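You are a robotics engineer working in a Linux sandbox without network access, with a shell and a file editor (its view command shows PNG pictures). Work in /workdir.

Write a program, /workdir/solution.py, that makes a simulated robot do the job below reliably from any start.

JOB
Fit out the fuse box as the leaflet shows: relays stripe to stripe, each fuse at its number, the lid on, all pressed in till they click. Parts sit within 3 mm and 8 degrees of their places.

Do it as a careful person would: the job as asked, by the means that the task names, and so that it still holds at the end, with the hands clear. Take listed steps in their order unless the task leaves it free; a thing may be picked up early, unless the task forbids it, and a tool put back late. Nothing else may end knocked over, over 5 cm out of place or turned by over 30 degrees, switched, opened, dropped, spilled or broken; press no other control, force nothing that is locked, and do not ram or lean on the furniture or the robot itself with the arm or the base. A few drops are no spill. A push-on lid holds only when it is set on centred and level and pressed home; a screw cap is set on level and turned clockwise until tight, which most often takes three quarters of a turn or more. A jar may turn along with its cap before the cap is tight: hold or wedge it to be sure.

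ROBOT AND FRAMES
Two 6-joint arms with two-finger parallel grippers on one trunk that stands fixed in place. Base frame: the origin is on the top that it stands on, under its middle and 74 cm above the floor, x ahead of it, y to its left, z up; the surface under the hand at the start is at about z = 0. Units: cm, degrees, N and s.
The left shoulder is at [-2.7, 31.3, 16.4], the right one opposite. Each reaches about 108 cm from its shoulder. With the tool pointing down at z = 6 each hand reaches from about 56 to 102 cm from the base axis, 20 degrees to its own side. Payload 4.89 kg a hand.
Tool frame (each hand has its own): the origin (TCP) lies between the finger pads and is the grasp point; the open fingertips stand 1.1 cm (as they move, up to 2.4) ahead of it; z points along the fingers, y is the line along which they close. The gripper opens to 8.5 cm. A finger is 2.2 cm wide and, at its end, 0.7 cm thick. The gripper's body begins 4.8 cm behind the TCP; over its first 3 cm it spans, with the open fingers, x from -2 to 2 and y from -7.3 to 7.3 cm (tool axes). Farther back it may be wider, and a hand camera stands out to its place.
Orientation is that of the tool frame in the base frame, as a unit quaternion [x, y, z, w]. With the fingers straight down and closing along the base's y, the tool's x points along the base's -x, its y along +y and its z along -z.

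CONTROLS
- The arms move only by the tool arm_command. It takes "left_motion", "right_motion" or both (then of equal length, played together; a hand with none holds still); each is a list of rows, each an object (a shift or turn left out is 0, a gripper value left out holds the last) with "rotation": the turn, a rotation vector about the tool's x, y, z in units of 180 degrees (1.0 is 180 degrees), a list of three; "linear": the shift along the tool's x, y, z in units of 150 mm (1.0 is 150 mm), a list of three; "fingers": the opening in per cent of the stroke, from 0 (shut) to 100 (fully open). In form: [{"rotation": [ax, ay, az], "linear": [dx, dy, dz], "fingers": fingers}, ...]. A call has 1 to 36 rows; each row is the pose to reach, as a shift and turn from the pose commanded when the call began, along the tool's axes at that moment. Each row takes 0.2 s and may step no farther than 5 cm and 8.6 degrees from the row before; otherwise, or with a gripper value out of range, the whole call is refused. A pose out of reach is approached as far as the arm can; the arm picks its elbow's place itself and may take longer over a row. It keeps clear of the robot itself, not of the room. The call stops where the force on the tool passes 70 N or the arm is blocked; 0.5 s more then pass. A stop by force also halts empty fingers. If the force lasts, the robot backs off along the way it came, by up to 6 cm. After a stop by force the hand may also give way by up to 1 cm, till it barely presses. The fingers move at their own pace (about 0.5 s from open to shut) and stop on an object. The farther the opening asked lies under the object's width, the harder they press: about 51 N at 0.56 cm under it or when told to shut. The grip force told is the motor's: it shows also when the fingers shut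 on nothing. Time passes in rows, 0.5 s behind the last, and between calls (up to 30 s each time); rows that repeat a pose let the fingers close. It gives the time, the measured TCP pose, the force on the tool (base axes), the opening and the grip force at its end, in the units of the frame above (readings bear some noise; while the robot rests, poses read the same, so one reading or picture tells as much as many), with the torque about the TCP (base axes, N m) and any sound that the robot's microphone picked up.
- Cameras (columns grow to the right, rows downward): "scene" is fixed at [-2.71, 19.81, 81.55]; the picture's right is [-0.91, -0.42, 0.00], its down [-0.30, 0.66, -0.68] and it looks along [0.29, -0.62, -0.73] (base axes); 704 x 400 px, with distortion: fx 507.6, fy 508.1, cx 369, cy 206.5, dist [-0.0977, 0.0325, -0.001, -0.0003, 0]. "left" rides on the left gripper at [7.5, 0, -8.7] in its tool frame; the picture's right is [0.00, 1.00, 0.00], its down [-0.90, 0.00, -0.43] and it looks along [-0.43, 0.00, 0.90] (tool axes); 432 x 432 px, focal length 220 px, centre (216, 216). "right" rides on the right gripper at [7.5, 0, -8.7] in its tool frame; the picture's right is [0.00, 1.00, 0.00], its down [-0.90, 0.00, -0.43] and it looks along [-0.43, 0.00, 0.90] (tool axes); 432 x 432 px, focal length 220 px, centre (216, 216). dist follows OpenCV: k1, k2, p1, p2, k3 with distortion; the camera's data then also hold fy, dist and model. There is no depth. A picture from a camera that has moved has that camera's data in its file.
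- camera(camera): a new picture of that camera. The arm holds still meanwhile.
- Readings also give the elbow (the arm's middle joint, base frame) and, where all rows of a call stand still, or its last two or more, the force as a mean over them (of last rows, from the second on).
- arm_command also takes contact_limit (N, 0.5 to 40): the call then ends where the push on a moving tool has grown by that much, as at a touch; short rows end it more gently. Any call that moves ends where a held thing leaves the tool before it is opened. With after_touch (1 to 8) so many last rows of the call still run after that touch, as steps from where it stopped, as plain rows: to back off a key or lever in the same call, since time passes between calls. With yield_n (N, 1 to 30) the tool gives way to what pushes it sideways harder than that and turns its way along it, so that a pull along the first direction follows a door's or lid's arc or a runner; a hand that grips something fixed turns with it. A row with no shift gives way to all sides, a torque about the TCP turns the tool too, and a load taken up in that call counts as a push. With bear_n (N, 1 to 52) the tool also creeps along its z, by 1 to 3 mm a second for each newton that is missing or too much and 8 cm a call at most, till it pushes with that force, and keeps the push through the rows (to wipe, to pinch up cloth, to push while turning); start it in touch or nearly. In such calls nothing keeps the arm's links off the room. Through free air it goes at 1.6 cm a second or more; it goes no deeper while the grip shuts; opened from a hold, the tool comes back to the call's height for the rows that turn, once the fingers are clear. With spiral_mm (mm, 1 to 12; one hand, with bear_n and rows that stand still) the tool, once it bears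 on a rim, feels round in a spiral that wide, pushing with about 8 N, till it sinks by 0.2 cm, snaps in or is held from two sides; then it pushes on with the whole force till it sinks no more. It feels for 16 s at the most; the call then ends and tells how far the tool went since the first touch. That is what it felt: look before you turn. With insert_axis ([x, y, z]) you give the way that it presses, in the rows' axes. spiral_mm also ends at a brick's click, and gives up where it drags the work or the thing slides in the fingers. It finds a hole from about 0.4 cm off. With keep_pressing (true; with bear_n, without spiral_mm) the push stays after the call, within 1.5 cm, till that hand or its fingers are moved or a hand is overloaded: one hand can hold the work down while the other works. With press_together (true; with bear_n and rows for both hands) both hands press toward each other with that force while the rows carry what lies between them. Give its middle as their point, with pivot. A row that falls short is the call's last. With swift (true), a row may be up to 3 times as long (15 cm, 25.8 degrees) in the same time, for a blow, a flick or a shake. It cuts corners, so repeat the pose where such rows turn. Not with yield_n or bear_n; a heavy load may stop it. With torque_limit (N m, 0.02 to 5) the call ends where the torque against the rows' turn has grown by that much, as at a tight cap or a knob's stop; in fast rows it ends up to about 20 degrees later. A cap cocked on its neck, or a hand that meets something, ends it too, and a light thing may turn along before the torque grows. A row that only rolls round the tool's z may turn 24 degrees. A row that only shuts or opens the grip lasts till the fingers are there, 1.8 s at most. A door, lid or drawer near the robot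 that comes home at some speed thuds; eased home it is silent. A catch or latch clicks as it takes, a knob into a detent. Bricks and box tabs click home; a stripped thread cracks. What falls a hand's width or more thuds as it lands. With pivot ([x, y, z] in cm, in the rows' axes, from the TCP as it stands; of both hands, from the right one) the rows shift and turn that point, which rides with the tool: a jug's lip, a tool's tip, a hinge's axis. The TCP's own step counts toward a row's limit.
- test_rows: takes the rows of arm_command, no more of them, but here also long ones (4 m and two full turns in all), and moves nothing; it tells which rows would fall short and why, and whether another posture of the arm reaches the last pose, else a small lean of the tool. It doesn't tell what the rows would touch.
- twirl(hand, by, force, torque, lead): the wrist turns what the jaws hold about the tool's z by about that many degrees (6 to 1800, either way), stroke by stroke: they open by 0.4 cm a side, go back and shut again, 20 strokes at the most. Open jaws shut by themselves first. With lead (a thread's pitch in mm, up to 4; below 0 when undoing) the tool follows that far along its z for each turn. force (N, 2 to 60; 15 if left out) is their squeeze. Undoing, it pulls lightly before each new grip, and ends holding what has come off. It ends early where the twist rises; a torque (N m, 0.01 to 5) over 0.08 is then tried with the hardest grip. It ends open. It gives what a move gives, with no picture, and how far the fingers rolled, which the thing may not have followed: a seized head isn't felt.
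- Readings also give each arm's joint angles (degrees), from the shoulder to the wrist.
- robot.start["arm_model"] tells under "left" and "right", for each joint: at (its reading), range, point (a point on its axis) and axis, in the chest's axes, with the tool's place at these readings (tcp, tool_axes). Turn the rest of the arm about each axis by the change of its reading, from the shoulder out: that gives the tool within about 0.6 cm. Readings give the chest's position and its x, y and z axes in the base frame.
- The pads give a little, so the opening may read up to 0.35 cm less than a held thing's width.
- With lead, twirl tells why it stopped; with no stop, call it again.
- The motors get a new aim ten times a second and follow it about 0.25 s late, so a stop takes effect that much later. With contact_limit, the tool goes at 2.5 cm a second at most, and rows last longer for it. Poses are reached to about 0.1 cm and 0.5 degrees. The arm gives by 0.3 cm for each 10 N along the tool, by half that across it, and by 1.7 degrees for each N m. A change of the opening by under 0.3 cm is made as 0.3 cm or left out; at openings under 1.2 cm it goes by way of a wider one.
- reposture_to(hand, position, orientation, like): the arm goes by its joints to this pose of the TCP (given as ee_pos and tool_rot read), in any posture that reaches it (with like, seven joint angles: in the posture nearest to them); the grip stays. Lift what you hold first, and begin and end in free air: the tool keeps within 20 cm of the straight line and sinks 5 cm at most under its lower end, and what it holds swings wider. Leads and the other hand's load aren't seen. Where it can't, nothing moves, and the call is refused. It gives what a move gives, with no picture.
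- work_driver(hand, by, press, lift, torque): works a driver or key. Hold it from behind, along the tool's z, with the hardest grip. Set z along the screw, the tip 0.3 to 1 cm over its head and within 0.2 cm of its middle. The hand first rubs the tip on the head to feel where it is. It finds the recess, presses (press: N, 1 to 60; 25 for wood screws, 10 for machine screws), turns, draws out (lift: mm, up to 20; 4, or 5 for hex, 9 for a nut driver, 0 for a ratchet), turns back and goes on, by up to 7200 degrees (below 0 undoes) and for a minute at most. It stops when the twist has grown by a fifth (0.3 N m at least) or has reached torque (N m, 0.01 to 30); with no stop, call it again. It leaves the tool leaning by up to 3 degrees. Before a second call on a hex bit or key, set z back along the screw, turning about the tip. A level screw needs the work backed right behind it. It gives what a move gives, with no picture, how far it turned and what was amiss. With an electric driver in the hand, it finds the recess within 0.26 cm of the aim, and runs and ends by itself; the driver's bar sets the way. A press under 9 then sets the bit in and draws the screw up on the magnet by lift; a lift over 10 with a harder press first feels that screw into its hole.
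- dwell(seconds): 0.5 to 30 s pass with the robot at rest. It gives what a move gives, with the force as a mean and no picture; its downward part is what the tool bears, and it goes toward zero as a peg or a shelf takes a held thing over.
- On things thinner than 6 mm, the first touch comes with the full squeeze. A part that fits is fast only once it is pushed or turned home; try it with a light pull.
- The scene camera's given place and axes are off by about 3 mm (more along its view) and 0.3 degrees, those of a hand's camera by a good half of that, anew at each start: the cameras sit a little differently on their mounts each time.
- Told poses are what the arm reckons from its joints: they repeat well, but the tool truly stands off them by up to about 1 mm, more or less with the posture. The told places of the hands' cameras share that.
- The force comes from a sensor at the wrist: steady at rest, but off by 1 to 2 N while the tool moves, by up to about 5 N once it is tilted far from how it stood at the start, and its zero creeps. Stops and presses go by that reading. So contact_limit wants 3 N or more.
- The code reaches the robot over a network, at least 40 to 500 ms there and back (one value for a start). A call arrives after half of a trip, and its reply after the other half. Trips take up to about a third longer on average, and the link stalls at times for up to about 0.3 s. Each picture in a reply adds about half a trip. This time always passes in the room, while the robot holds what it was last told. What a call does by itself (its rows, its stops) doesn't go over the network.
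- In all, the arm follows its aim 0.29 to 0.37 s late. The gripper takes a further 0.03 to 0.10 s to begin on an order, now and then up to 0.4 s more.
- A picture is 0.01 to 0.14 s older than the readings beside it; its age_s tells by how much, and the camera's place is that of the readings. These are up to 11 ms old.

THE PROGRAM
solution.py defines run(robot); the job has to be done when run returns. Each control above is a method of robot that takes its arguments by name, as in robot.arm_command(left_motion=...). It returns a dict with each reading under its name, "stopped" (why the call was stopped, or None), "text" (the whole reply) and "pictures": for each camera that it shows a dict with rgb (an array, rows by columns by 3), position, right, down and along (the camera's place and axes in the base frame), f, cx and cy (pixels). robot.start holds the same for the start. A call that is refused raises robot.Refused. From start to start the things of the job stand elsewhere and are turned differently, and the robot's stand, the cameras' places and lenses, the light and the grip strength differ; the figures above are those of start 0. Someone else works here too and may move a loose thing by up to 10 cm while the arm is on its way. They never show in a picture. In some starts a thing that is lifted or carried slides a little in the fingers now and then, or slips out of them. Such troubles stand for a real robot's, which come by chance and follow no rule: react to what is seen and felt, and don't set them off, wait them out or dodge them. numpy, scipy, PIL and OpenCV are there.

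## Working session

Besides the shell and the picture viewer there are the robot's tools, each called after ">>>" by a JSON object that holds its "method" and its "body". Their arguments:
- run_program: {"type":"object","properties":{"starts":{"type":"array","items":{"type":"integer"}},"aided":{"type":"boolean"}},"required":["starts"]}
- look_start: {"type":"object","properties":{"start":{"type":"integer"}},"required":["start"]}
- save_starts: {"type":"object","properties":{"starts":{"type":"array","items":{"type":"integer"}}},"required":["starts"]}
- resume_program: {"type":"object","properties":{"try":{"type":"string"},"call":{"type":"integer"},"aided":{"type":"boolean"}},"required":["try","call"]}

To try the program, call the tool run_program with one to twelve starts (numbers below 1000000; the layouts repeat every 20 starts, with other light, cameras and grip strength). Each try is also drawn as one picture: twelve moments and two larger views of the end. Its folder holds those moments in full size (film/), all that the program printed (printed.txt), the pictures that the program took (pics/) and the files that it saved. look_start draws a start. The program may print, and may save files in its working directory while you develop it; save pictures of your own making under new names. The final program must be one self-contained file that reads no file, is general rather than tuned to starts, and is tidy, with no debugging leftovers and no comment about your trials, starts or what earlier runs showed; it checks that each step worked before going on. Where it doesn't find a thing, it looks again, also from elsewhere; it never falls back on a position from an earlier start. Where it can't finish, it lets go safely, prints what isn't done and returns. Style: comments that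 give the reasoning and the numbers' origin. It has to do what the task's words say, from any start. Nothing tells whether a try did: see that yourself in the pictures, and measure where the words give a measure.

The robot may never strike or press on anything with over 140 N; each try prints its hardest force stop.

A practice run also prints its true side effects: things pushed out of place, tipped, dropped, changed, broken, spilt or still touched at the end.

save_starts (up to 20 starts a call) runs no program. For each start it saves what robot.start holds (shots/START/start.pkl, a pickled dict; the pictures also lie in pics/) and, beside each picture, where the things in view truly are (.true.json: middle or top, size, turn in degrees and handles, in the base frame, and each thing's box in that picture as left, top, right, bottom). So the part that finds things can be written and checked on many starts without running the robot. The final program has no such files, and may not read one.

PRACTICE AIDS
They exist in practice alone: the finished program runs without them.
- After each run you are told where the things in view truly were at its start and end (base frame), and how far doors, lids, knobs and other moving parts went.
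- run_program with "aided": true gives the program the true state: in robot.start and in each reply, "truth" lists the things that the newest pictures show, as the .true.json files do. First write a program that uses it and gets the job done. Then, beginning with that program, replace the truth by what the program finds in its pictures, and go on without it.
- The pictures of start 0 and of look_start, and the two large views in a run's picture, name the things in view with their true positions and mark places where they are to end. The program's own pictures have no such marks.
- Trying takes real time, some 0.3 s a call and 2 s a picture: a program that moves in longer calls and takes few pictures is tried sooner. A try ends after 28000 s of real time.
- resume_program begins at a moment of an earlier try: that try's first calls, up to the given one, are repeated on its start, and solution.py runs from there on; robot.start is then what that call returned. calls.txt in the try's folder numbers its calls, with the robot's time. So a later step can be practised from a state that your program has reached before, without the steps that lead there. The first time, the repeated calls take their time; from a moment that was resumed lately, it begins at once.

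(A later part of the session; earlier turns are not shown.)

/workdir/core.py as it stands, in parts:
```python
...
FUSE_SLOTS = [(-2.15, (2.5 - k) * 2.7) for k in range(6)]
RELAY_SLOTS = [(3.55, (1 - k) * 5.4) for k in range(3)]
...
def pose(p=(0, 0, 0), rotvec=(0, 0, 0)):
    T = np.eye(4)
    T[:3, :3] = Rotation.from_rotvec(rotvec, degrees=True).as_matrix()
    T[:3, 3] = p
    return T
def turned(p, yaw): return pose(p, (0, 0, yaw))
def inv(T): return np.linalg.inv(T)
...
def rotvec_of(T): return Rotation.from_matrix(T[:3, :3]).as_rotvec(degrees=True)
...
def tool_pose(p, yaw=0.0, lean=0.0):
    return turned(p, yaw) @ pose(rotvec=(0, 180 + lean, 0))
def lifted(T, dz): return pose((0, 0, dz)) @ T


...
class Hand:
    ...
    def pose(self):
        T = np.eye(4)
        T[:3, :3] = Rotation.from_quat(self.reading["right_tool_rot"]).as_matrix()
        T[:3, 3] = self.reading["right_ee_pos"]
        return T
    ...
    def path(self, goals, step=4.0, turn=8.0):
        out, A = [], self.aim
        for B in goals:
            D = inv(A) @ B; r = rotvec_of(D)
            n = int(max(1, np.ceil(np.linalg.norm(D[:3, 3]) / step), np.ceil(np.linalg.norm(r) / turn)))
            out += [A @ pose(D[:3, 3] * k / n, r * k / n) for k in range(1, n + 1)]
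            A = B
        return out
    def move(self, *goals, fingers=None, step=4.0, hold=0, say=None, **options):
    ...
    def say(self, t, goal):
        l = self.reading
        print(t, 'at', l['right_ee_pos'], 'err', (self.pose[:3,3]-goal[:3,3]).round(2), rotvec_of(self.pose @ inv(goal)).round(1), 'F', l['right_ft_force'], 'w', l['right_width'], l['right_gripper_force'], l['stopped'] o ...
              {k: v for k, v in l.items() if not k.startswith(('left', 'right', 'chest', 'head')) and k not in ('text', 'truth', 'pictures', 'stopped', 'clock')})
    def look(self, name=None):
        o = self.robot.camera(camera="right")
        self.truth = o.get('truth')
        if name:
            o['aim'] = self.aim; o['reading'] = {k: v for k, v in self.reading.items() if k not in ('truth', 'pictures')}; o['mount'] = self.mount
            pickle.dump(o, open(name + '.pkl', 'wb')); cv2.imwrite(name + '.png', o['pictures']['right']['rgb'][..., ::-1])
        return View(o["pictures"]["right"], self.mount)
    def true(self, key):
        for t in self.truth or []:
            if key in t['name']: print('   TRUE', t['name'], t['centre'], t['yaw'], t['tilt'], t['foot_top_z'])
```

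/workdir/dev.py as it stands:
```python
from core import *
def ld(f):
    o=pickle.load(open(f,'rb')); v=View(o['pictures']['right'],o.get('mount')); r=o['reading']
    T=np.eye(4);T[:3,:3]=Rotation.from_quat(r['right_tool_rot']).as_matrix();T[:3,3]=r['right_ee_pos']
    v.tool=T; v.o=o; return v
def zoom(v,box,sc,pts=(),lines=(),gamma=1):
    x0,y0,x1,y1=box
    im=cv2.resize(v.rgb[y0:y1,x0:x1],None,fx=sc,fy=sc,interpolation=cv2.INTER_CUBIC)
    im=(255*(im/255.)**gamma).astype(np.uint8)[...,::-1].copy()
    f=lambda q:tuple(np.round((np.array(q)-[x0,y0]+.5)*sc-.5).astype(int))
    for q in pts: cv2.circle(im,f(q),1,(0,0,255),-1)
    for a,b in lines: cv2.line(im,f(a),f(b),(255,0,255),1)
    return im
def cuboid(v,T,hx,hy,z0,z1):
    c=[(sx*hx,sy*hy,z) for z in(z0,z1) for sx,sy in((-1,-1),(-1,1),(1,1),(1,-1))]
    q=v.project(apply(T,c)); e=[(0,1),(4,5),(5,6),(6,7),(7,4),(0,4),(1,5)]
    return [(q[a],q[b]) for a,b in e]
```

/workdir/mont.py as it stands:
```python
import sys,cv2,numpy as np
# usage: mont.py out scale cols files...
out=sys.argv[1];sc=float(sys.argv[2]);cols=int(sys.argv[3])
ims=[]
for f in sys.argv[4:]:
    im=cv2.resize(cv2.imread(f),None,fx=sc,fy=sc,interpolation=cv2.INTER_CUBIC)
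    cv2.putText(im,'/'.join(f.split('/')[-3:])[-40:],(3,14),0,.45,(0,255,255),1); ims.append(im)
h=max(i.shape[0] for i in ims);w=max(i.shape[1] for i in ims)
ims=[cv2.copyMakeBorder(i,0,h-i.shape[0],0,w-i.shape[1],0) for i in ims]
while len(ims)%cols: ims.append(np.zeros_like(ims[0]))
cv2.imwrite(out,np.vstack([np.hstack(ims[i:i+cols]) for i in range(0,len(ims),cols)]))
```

```bash
cd /workdir && python3 - <<'E'
import re,glob
import numpy as np
for s in range(2,14):
    t=open(f'runs/009_start{s}/printed.txt').read().split('\n')
    print('START',s,t[0],'|',t[1],'|',t[2][:110])
    g=None
    out=[]
    for l in t:
        m=re.match(r'\s+(pre|grip|hover|over) (.*?) \(array\(\[(.*?)\]\), (.*?), (.*?)\) w (.*)',l)
        if m:
            v=np.array([float(x) for x in m[3].split(',')])
            if m[1]=='grip': g=v; gt=m[5]
            if m[1]=='hover':
                d=v-g
                if abs(d).max()>.15 or int(m[5])>1: out.append(f'{m[2]} d={d.round(2)} yaw {m[4]} tilt {m[5]}')
        if 'LOST' in l or 'BLOCKED' in l: out.append(l[:100])
        if 'TRUE' in l: out.append(l.strip())
        if 'push' in l and 'snap' not in l: out.append('NOSNAP '+l[:100])
    for o in out: print('    ',o)
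E
cat runs/009_start5/calls.txt | tail -20
```

```text
START 2 fit [ 30.036 -45.485   4.408] [-0.2   0.87  0.15] 327 926 | fit [ 30.061 -45.432   4.426] [-0.27  0.06  0.21] 349 | finger (np.float64(211.1000000000014), np.float32(0.8739592)) [218.92041887 251.54071503]
     TRUE fuse box lid [30.0, -45.0, 6.9] -90.0 0 [3.6, 10.1]
START 3 fit [ 29.546 -45.146   4.465] [-0.32 -0.    0.17] 328 929 | fit [ 29.581 -45.177   4.478] [-0.01  0.    0.12] 342 | finger (np.float64(214.30000000000211), np.float32(0.9188305)) [217.41884483 254.09763704]
     grey relay d=[-0.07 -0.05 -0.43] yaw -90.0 tilt 1
     black relay d=[-0.03  0.07 -0.27] yaw -90.0 tilt 1
     TRUE fuse box lid [30.0, -45.0, 6.9] -90.0 0 [3.6, 10.1]
START 4 fit [ 29.938 -45.268   4.651] [-0.02 -0.52  0.02] 298 675 | fit [ 29.99  -45.265   4.64 ] [-0.01 -0.12 -0.03] 324 | finger (np.float64(212.80000000000177), np.float32(0.90902084)) [218.23263945 250.69721404]
     TRUE fuse box lid [30.0, -45.0, 6.9] -90.0 0 [3.6, 10.1]
START 5 fit [ 30.253 -44.878   4.561] [ 0.19 -0.58 -0.15] 341 798 | fit [ 30.186 -44.907   4.524] [ 0.01 -0.33 -0.06] 345 | finger (np.float64(217.65000000000288), np.float32(0.9019578)) [214.86228147 248.44607902]
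        BLOCKED
     NOSNAP    push58 at [28.33, -51.87, 8.4] err [ 0.12 -0.09  1.68] [0.  0.3 0.1] F [-1.8, 6.8, 51.0] w 0.93 5
     TRUE fuse box lid [30.0, -45.0, 6.9] -90.0 0 [3.6, 10.1]
START 6 fit [ 30.103 -45.042   4.177] [-0.67 -0.29  0.06] 343 810 | fit [ 30.088 -45.055   4.153] [-0.11 -0.44  0.05] 365 | finger (np.float64(216.8500000000027), np.float32(0.92625934)) [217.61104626 254.04737604]
     TRUE fuse box lid [30.0, -45.0, 6.9] -90.0 0 [3.6, 10.1]
START 7 fit [ 30.297 -44.887   4.186] [ 0.25 -0.1   0.13] 333 1038 | fit [ 30.278 -44.868   4.21 ] [ 0.05 -0.3   0.24] 339 | finger (np.float64(216.75000000000267), np.float32(0.92347115)) [214.41110541 249.6210592 ]
     TRUE fuse box lid [30.0, -45.0, 6.9] -90.0 0 [3.6, 10.1]
START 8 fit [ 29.902 -44.796   4.321] [ 0.14  0.5  -0.02] 358 947 | fit [ 29.854 -44.807   4.339] [-0.16 -0.46 -0.02] 363 | finger (np.float64(216.9000000000027), np.float32(0.9104984)) [212.31262344 254.2786786 ]
        BLOCKED
     NOSNAP    push58 at [28.35, -49.18, 8.44] err [ 0.19 -0.06  1.67] [0.1 0.4 0.1] F [-3.2, 5.5, 49.6] w 0.93 
     fuse box lid d=[ 0.03  0.   -0.76] yaw -90.0 tilt 0
     NOSNAP    push58 at [30.14, -44.94, 11.86] err [0.14 0.06 1.73] [-0.3  0.3  0.2] F [-1.6, 11.3, 46.6] w 1.5
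     TRUE fuse box lid [30.0, -44.9, 7.1] -90.0 2 [3.6, 10.7]
START 9 fit [ 29.791 -44.84    4.6  ] [-0.21 -0.2   0.31] 336 754 | fit [ 29.793 -44.886   4.599] [ 0.07 -0.14  0.18] 365 | finger (np.float64(216.70000000000266), np.float32(0.93407106)) [212.6681024  253.57190645]
     TRUE fuse box lid [30.0, -45.0, 6.9] -90.0 0 [3.6, 10.1]
START 10 fit [ 29.944 -44.944   4.717] [0.12 0.14 0.07] 292 710 | fit [ 29.966 -44.914   4.688] [-0.12  0.19  0.  ] 325 | finger (np.float64(217.55000000000285), np.float32(0.9552505)) [215.14267937 249.23055663]
     TRUE fuse box lid [30.0, -45.0, 6.9] -90.0 0 [3.6, 10.1]
START 11 fit [ 29.727 -44.824   4.457] [ 0.11  0.02 -0.14] 379 734 | fit [ 29.761 -44.818   4.436] [ 0.11  0.23 -0.05] 366 | finger (np.float64(216.4500000000026), np.float32(0.922188)) [212.36368658 252.43890883]
     TRUE fuse box lid [30.0, -45.0, 6.9] -90.0 0 [3.6, 10.1]
START 12 fit [ 29.7   -45.349   4.424] [-0.12 -0.39 -0.13] 342 965 | fit [ 29.72  -45.286   4.433] [-0.22 -0.23 -0.11] 367 | finger (np.float64(214.15000000000208), np.float32(0.9435906)) [218.86452387 253.66777708]
     TRUE fuse box lid [30.0, -45.0, 6.9] -90.0 0 [3.6, 10.1]
START 13 fit [ 29.954 -44.947   4.174] [ 0.12  0.88 -0.1 ] 321 758 | fit [ 29.995 -44.938   4.177] [ 0.02  0.16 -0.03] 322 | finger (np.float64(214.80000000000223), np.float32(0.92045295)) [213.89943423 249.14294338]
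     grey relay d=[-0.05  0.   -0.37] yaw -90.0 tilt 2
     TRUE fuse box lid [30.0, -45.0, 6.9] -90.0 0 [3.6, 10.1]
148 245.6 s arm_command
149 245.9 s camera
150 248.7 s arm_command
151 249.0 s camera
152 251.3 s arm_command
153 251.6 s camera
154 253.7 s arm_command
155 255.2 s arm_command
156 255.6 s camera
157 259.5 s arm_command
158 259.9 s camera
159 262.1 s arm_command
160 262.4 s camera
161 264.7 s arm_command
162 266.4 s arm_command
163 268.1 s arm_command
164 269.5 s arm_command
165 271.9 s arm_command
166 273.6 s arm_command
167 273.9 s camera
```

```bash
cd /workdir && python3 mont.py /tmp/m.png 1 4 runs/009_start5/{s0,s1,cal1,s2,p0a,p0b,p0c,p0d,p4a,p4b,p4c,p4d}.png
```

```text
(no output)
```

View /tmp/m.png

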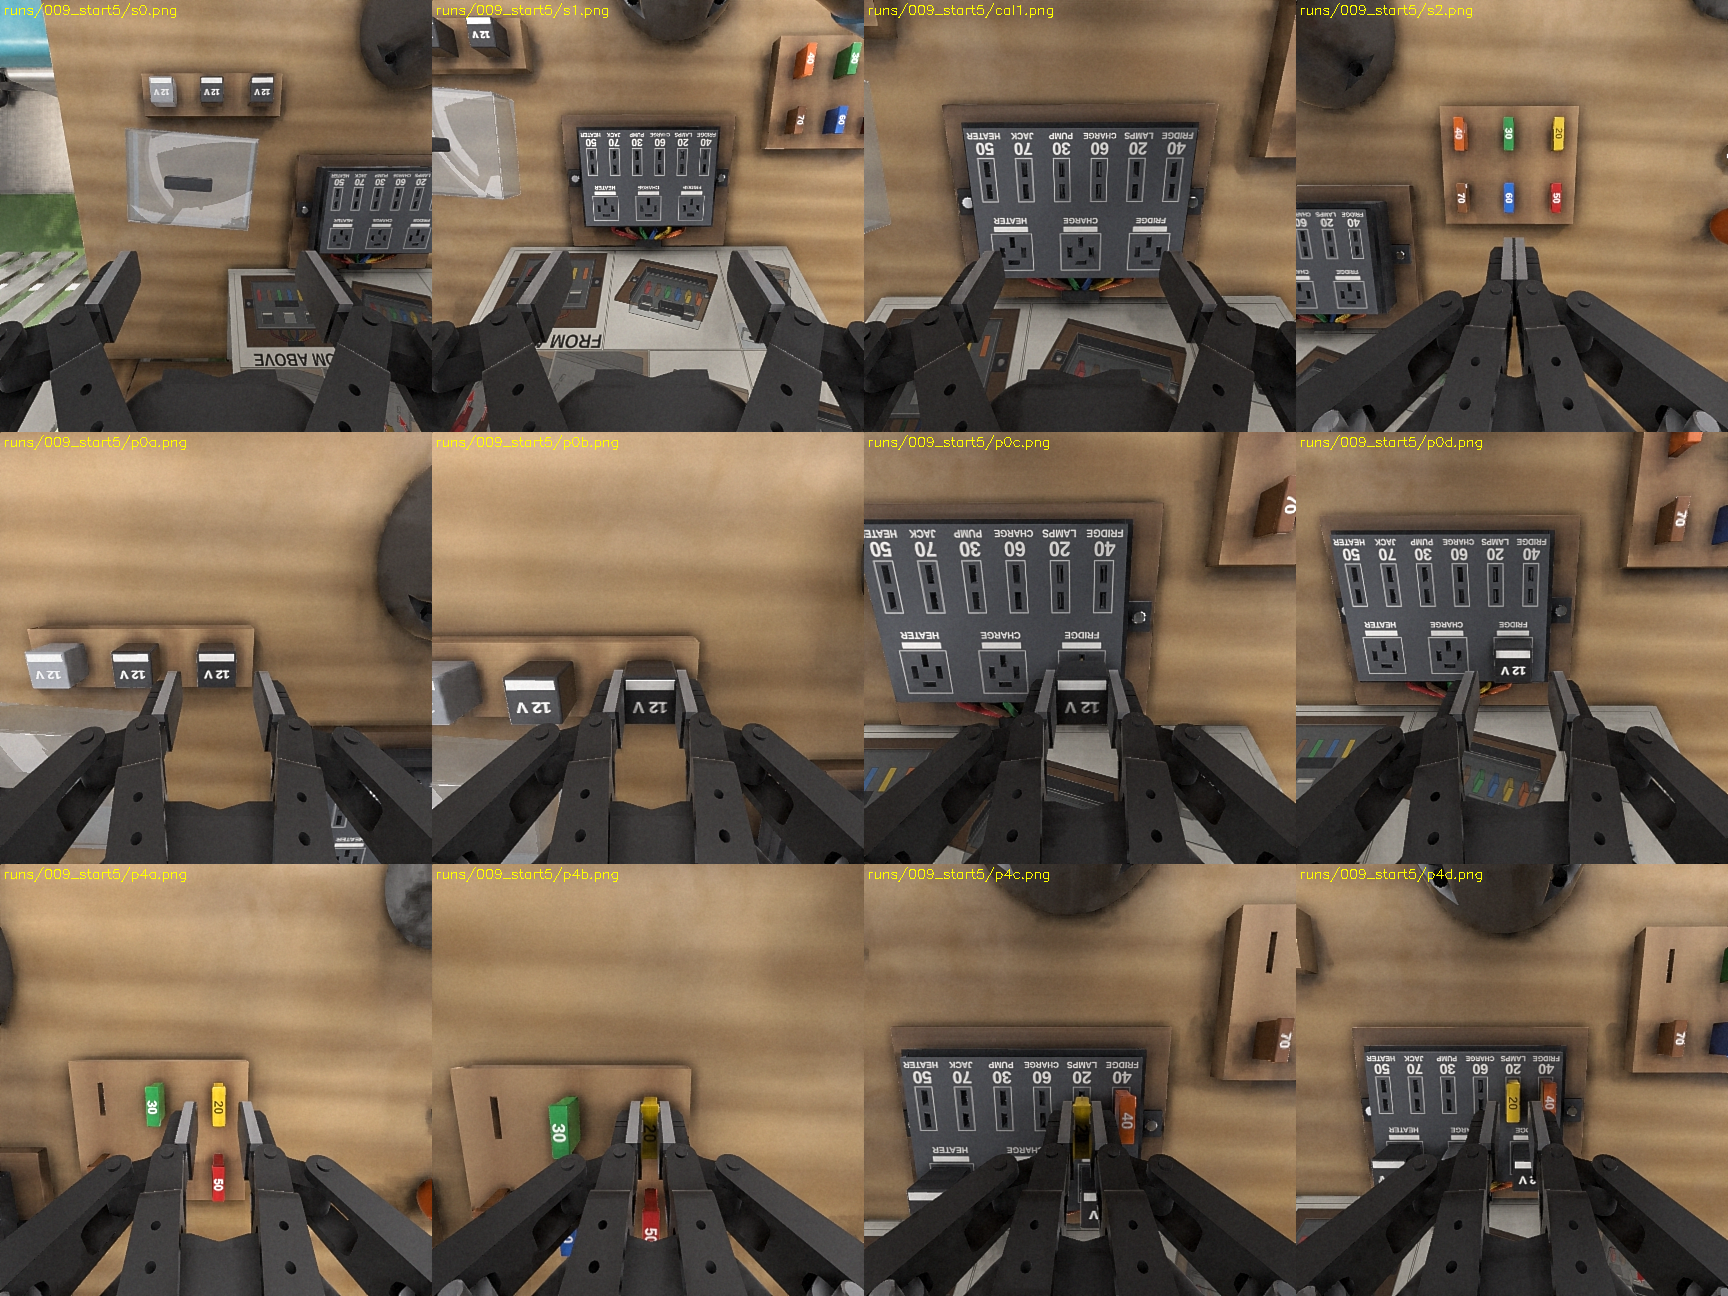

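```bash
cd /workdir && cat > /tmp/a.py <<'E'
import sys; sys.path.insert(0,'/workdir')
from dev import *
rows=[]
for s in (2,4,5,10):
    a=ld(f'runs/009_start{s}/s2.pkl'); b=ld(f'runs/009_start{s}/s0.pkl'); c=ld(f'runs/009_start{s}/p0a.pkl')
    rows.append(np.hstack([zoom(a,(166,225,266,325),4,gamma=.7),zoom(b,(65,235,165,335),4,gamma=.7),zoom(c,(120,225,320,325),4,gamma=.7)]))
    print(s,(inv(a.tool)@a.told)[:3,3].round(2), rotvec_of(inv(a.tool)@a.told).round(2), a.f, a.centre)
cv2.imwrite('/tmp/m.png',np.vstack(rows))
E
python3 /tmp/a.py
```

```text
2 [ 7.46 -0.16 -8.66] [-19.97 -20.01  88.4 ] 220.2 [215.5 215.5]
4 [ 7.41 -0.14 -8.69] [-19.92 -19.92  88.36] 220.2 [215.5 215.5]
5 [ 7.28  0.05 -8.7 ] [-19.86 -19.97  88.47] 220.2 [215.5 215.5]
10 [ 7.37 -0.   -8.71] [-20.1  -19.94  88.33] 220.2 [215.5 215.5]
```

View /tmp/m.png

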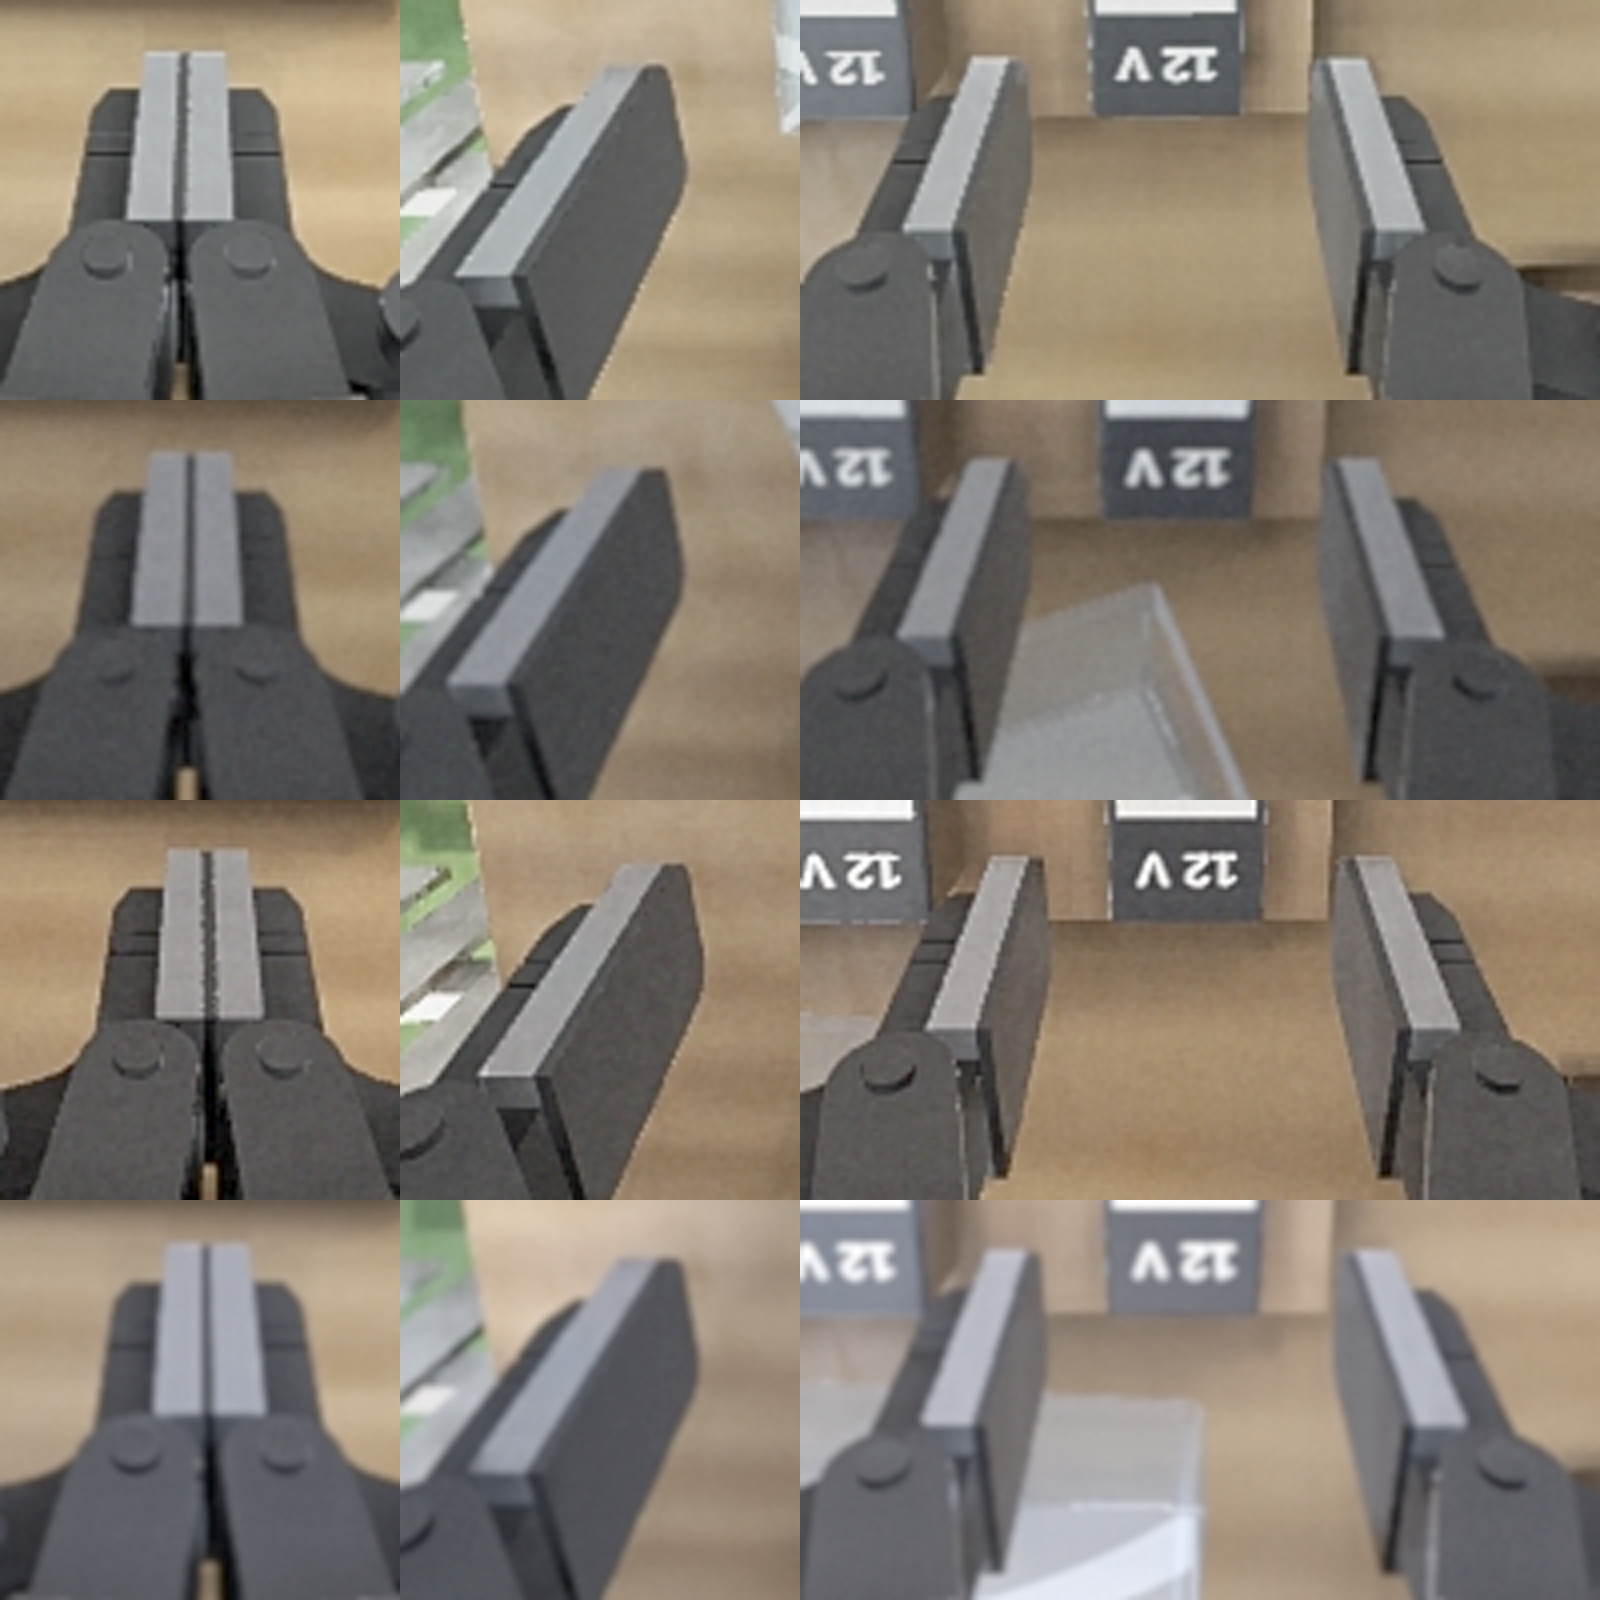

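```bash
cd /workdir
cat > exp3.py <<'E'

LOG = []
import builtins
def print(*a):
    with open('log.txt', 'a') as f: builtins.print(*a, file=f)
def find(h, name, near=None):
    c = [t for t in h.truth if t['name'] == name]
    if near is not None: c.sort(key=lambda t: np.linalg.norm(np.array(t['centre'][:2]) - near[:2]))
    return c[0] if c else None
def rel(h, name, tag):
    t = find(h, name, h.pose[:3, 3])
    print('  ', tag, name, t and ((np.array(t['centre']) - h.pose[:3, 3]).round(2), t['yaw'], t['tilt']), 'w', h.reading['right_width'])
    return t
def spiral(h, mm, n):
    down = h.aim[:3, :3].T @ (0, 0, -1.)
    t0 = h.reading['clock']
    h.reading = h.robot.arm_command(right_motion=h.rows([h.aim] * 3), bear_n=n, spiral_mm=mm, insert_axis=down.tolist())
    h.say(f'   spiral {h.reading["clock"]-t0:.1f}s', h.aim)
    h.aim = h.pose
def run(robot):
    h = Hand(robot)
    rng = np.random.default_rng(int(abs(h.pose[0, 3]) * 100))
    p = h.pose[:3, 3]
    h.move(tool_pose((p[0], p[1], max(p[2], 26))), tool_pose((32, -50, 20), 0, 10), fingers=8.5, hold=2)
    print(robot.test_rows(right_motion=h.rows([tool_pose((16.9, -27.3, 4.5), 0, 10), tool_pose((16.9, -27.3, 4.5), 0, 38)])))
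    print(robot.test_rows(right_motion=h.rows([tool_pose((16.9, -27.3, 4.5), 0, 38)])))
    box = turned((29.97, -45, 4.3), 0)
    jobs = [('black relay', (14.5,-62.5), RELAY_SLOTS[0], 10), ('grey relay', (14.5,-74.5), RELAY_SLOTS[1], 10), ('black relay', (14.5,-68.5), RELAY_SLOTS[2], 10),
            ('orange fuse', (16.9,-27.3), FUSE_SLOTS[0], 38), ('yellow fuse', (16.9,-17.7), FUSE_SLOTS[1], 15), ('blue fuse', (23.1,-22.5), FUSE_SLOTS[2], 15),
            ('green fuse', (16.9,-22.5), FUSE_SLOTS[3], 15), ('brown fuse', (23.1,-27.3), FUSE_SLOTS[4], 15), ('red fuse', (23.1,-17.7), FUSE_SLOTS[5], 15)]
    for i, (name, xy, (u, v), L) in enumerate(jobs):
        relay = 'relay' in name
        a = rng.uniform(0, 2 * np.pi); d = rng.choice([0, .2, .3, .4]) * np.array([np.cos(a), np.sin(a)])
        print('==', name, d.round(2))
        a = np.radians(L)
        off = np.array([1.5 * np.sin(a), 0, (3.4 if relay else 3.2) + 1.5 * np.cos(a)])
        foot = 0.7 if relay else 0.6
        g = tool_pose(np.r_[xy, 0] + off, 0, L)
        via = tool_pose((31, -60 if relay else -28, 13), 0, L)
        here = h.aim.copy(); here[2, 3] = max(here[2, 3], 13)
        h.move(here, via, lifted(g, 4.5), fingers=4.2 if relay else 2.4, hold=2)
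        h.move(g, step=1.5, hold=1)
        h.move(g, fingers=0, hold=1)
        hand = tool_pose(off - (0, 0, foot), 0, L)
        s = box @ pose((u + d[0], v + d[1], 1.2)) @ hand
        h.move(lifted(g, 2), step=0.7)
        up = lifted(g, 0); up[2, 3] = 13; top = s.copy(); top[2, 3] = 13
        h.move(up, via, top, s, hold=2); w = h.look(f'p{i}c'); t = rel(h, name, 'hover')
        h.say('   hover', s)
        spiral(h, 5, 40)
        h.look(f'p{i}e'); rel(h, name, 'after')
        e = s.copy(); e[:3, 3] = h.pose[:3, 3]
        h.move(e, hold=1, say='   relax')
        h.move(e, fingers=4.0 if relay else 1.7, hold=1)
        h.move(lifted(e, 5), step=2, hold=1); h.look(f'p{i}d')
        print('   END', {k: v for k, v in (find(h, name, h.pose[:3,3]) or {}).items() if k in ('centre', 'yaw', 'tilt')})
    print('== lid')
    c = turned((30, -45, 0), 0)
    h.move(c @ tool_pose((0, 0, 14), 0, 0), c @ tool_pose((0, 0, 14), -90, 0), fingers=8.5, hold=3)
    h.move(tool_pose((30, -66, 18), -90), hold=2); h.look('l1'); t = rel(h, 'fuse box lid', 'look')
    g = tool_pose((*t['centre'][:2], 7.3), t['yaw'])
    h.move(lifted(g, 4), fingers=4, hold=2); h.look('l2'); t = rel(h, 'fuse box lid', 'pre')
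    g = tool_pose((*t['centre'][:2], 7.3), t['yaw'])
    h.move(lifted(g, 4), g, step=1.5, hold=1, say='  down')
    h.move(g, fingers=0, hold=1); h.look('l3'); rel(h, 'fuse box lid', 'grip')
    s = c @ tool_pose((0, 0, 7.3 + 5.8), -90)
    h.move(lifted(g, 9), lifted(s, 3.2), hold=2)
    h.move(s, step=1, hold=2); h.look('l5'); rel(h, 'fuse box lid', 'hover')
    z = 11.03
    for d in [(0,0)] + [(a*k, b*k) for k in (.1, .2, .3, .5) for a, b in ((1,0),(-1,0),(0,1),(0,-1))]:
        q = pose((*d, 0)) @ s; q[2, 3] = 12.2
        h.move(q, hold=1)
        h.move(lifted(q, -1.1), step=.15, hold=1); h.say(f'  probe {d} T {h.reading["right_torque"]}', lifted(q, -1.1))
        h.move(q)
    a = rng.uniform(0, 2 * np.pi); d = .3 * np.array([np.cos(a), np.sin(a)])
    q = pose((*d, 0)) @ s; q[2, 3] = 12.2
    h.move(q, hold=1); print(d)
    spiral(h, 5, 45)
    e = h.aim
    h.move(e, fingers=4, hold=1)
    h.move(lifted(e, 6), step=2, hold=1); h.look('l6'); h.true('lid')
E
cat core.py exp3.py > solution.py
```

```text
(no output)
```

>>> {"method": "run_program", "body": {"starts": [14,15], "aided": true}}

```text
start 14: the program ran to its end; ended at 301 s after 178 calls; force stops 0; side effects: none; picture: runs/010_start14/film.png
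truly, at the start (base frame, cm): orange fuse middle [16.9, -27.3, 2.3], turned -90.0 degrees; yellow fuse middle [16.9, -17.7, 2.3], turned -90.0 degrees; blue fuse middle [23.1, -22.5, 2.3], turned -90.0 degrees; green fuse middle [16.9, -22.5, 2.3], turned -90.0 degrees; brown fuse middle [23.1, -27.3, 2.3], turned -90.0 degrees; red fuse middle [23.1, -17.7, 2.3], turned -90.0 degrees; black relay middle [14.5, -62.5, 2.6], turned -90.0 degrees; grey relay middle [14.5, -74.5, 2.6], turned -90.0 degrees; black relay middle [14.5, -68.5, 2.6], turned -90.0 degrees; fuse box lid middle [31.0, -71.1, 3.3], turned -91.0 degrees; ball mast middle [26.5, 3.0, 5.3], turned -90.0 degrees; brass finial middle [27.5, 10.0, 2.1], turned -90.0 degrees; vane arrow middle [35.0, 19.5, 2.5], turned -90.0 degrees; vane bearing middle [18.5, 3.0, 0.5], turned -90.0 degrees; leaflet middle [50.0, -46.2, 13.3], turned -91.0 degrees
truly, at the end (base frame, cm): orange fuse middle [27.8, -38.2, 4.9], turned -90.0 degrees; yellow fuse middle [27.8, -40.9, 4.9], turned -90.0 degrees; blue fuse middle [27.8, -43.6, 4.9], turned -90.0 degrees; green fuse middle [27.8, -46.3, 4.9], turned -90.0 degrees; brown fuse middle [27.8, -49.0, 4.9], turned -90.0 degrees; red fuse middle [27.8, -51.8, 4.9], turned -90.0 degrees; black relay middle [33.5, -39.6, 5.2], turned -90.0 degrees; grey relay middle [33.5, -45.0, 5.2], turned -90.0 degrees; black relay middle [33.5, -50.4, 5.2], turned -90.0 degrees; fuse box lid middle [30.0, -45.0, 6.9], turned -90.0 degrees; leaflet middle [50.0, -46.2, 13.3], turned -91.0 degrees; ball mast middle [26.5, 3.0, 5.3], turned -90.0 degrees; brass finial middle [27.5, 10.0, 2.1], turned -90.0 degrees; vane arrow middle [35.0, 19.5, 2.5], turned -90.0 degrees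; vane bearing middle [18.5, 3.0, 0.5], turned -90.0 degrees

start 15: the program ran to its end; ended at 332 s after 178 calls; force stops 0; side effects: none; picture: runs/010_start15/film.png
truly, at the start (base frame, cm): orange fuse middle [16.9, -27.3, 2.3], turned -90.0 degrees; yellow fuse middle [16.9, -17.7, 2.3], turned -90.0 degrees; blue fuse middle [23.1, -22.5, 2.3], turned -90.0 degrees; green fuse middle [16.9, -22.5, 2.3], turned -90.0 degrees; brown fuse middle [23.1, -27.3, 2.3], turned -90.0 degrees; red fuse middle [23.1, -17.7, 2.3], turned -90.0 degrees; black relay middle [14.5, -62.5, 2.6], turned -90.0 degrees; grey relay middle [14.5, -74.5, 2.6], turned -90.0 degrees; black relay middle [14.5, -68.5, 2.6], turned -90.0 degrees; fuse box lid middle [28.9, -68.6, 3.3], turned -96.0 degrees; ball mast middle [26.5, 3.0, 5.3], turned -90.0 degrees; brass finial middle [27.5, 10.0, 2.1], turned -90.0 degrees; vane arrow middle [35.0, 19.5, 2.5], turned -90.0 degrees; vane bearing middle [18.5, 3.0, 0.5], turned -90.0 degrees; compass cover middle [20.0, 10.0, 0.6], turned -90.0 degrees
truly, at the end (base frame, cm): orange fuse middle [27.8, -38.2, 4.9], turned -90.0 degrees; yellow fuse middle [27.8, -40.9, 4.9], turned -90.0 degrees; blue fuse middle [27.8, -43.6, 4.9], turned -90.0 degrees; green fuse middle [27.8, -46.3, 4.9], turned -90.0 degrees; brown fuse middle [27.8, -49.0, 4.9], turned -90.0 degrees; red fuse middle [27.8, -51.8, 4.9], turned -90.0 degrees; black relay middle [33.5, -39.6, 5.2], turned -90.0 degrees; grey relay middle [33.5, -45.0, 5.2], turned -90.0 degrees; black relay middle [33.5, -50.4, 5.2], turned -90.0 degrees; fuse box lid middle [30.0, -45.0, 6.9], turned -90.0 degrees; leaflet middle [50.1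, -45.0, 13.3], turned -90.0 degrees; ball mast middle [26.5, 3.0, 5.3], turned -90.0 degrees; brass finial middle [27.5, 10.0, 2.1], turned -90.0 degrees; vane arrow middle [35.0, 19.5, 2.5], turned -90.0 degrees; vane bearing middle [18.5, 3.0, 0.5], turned -90.0 degrees; compass cover middle [20.0, 10.0, 0.6], turned -90.0 degrees
```

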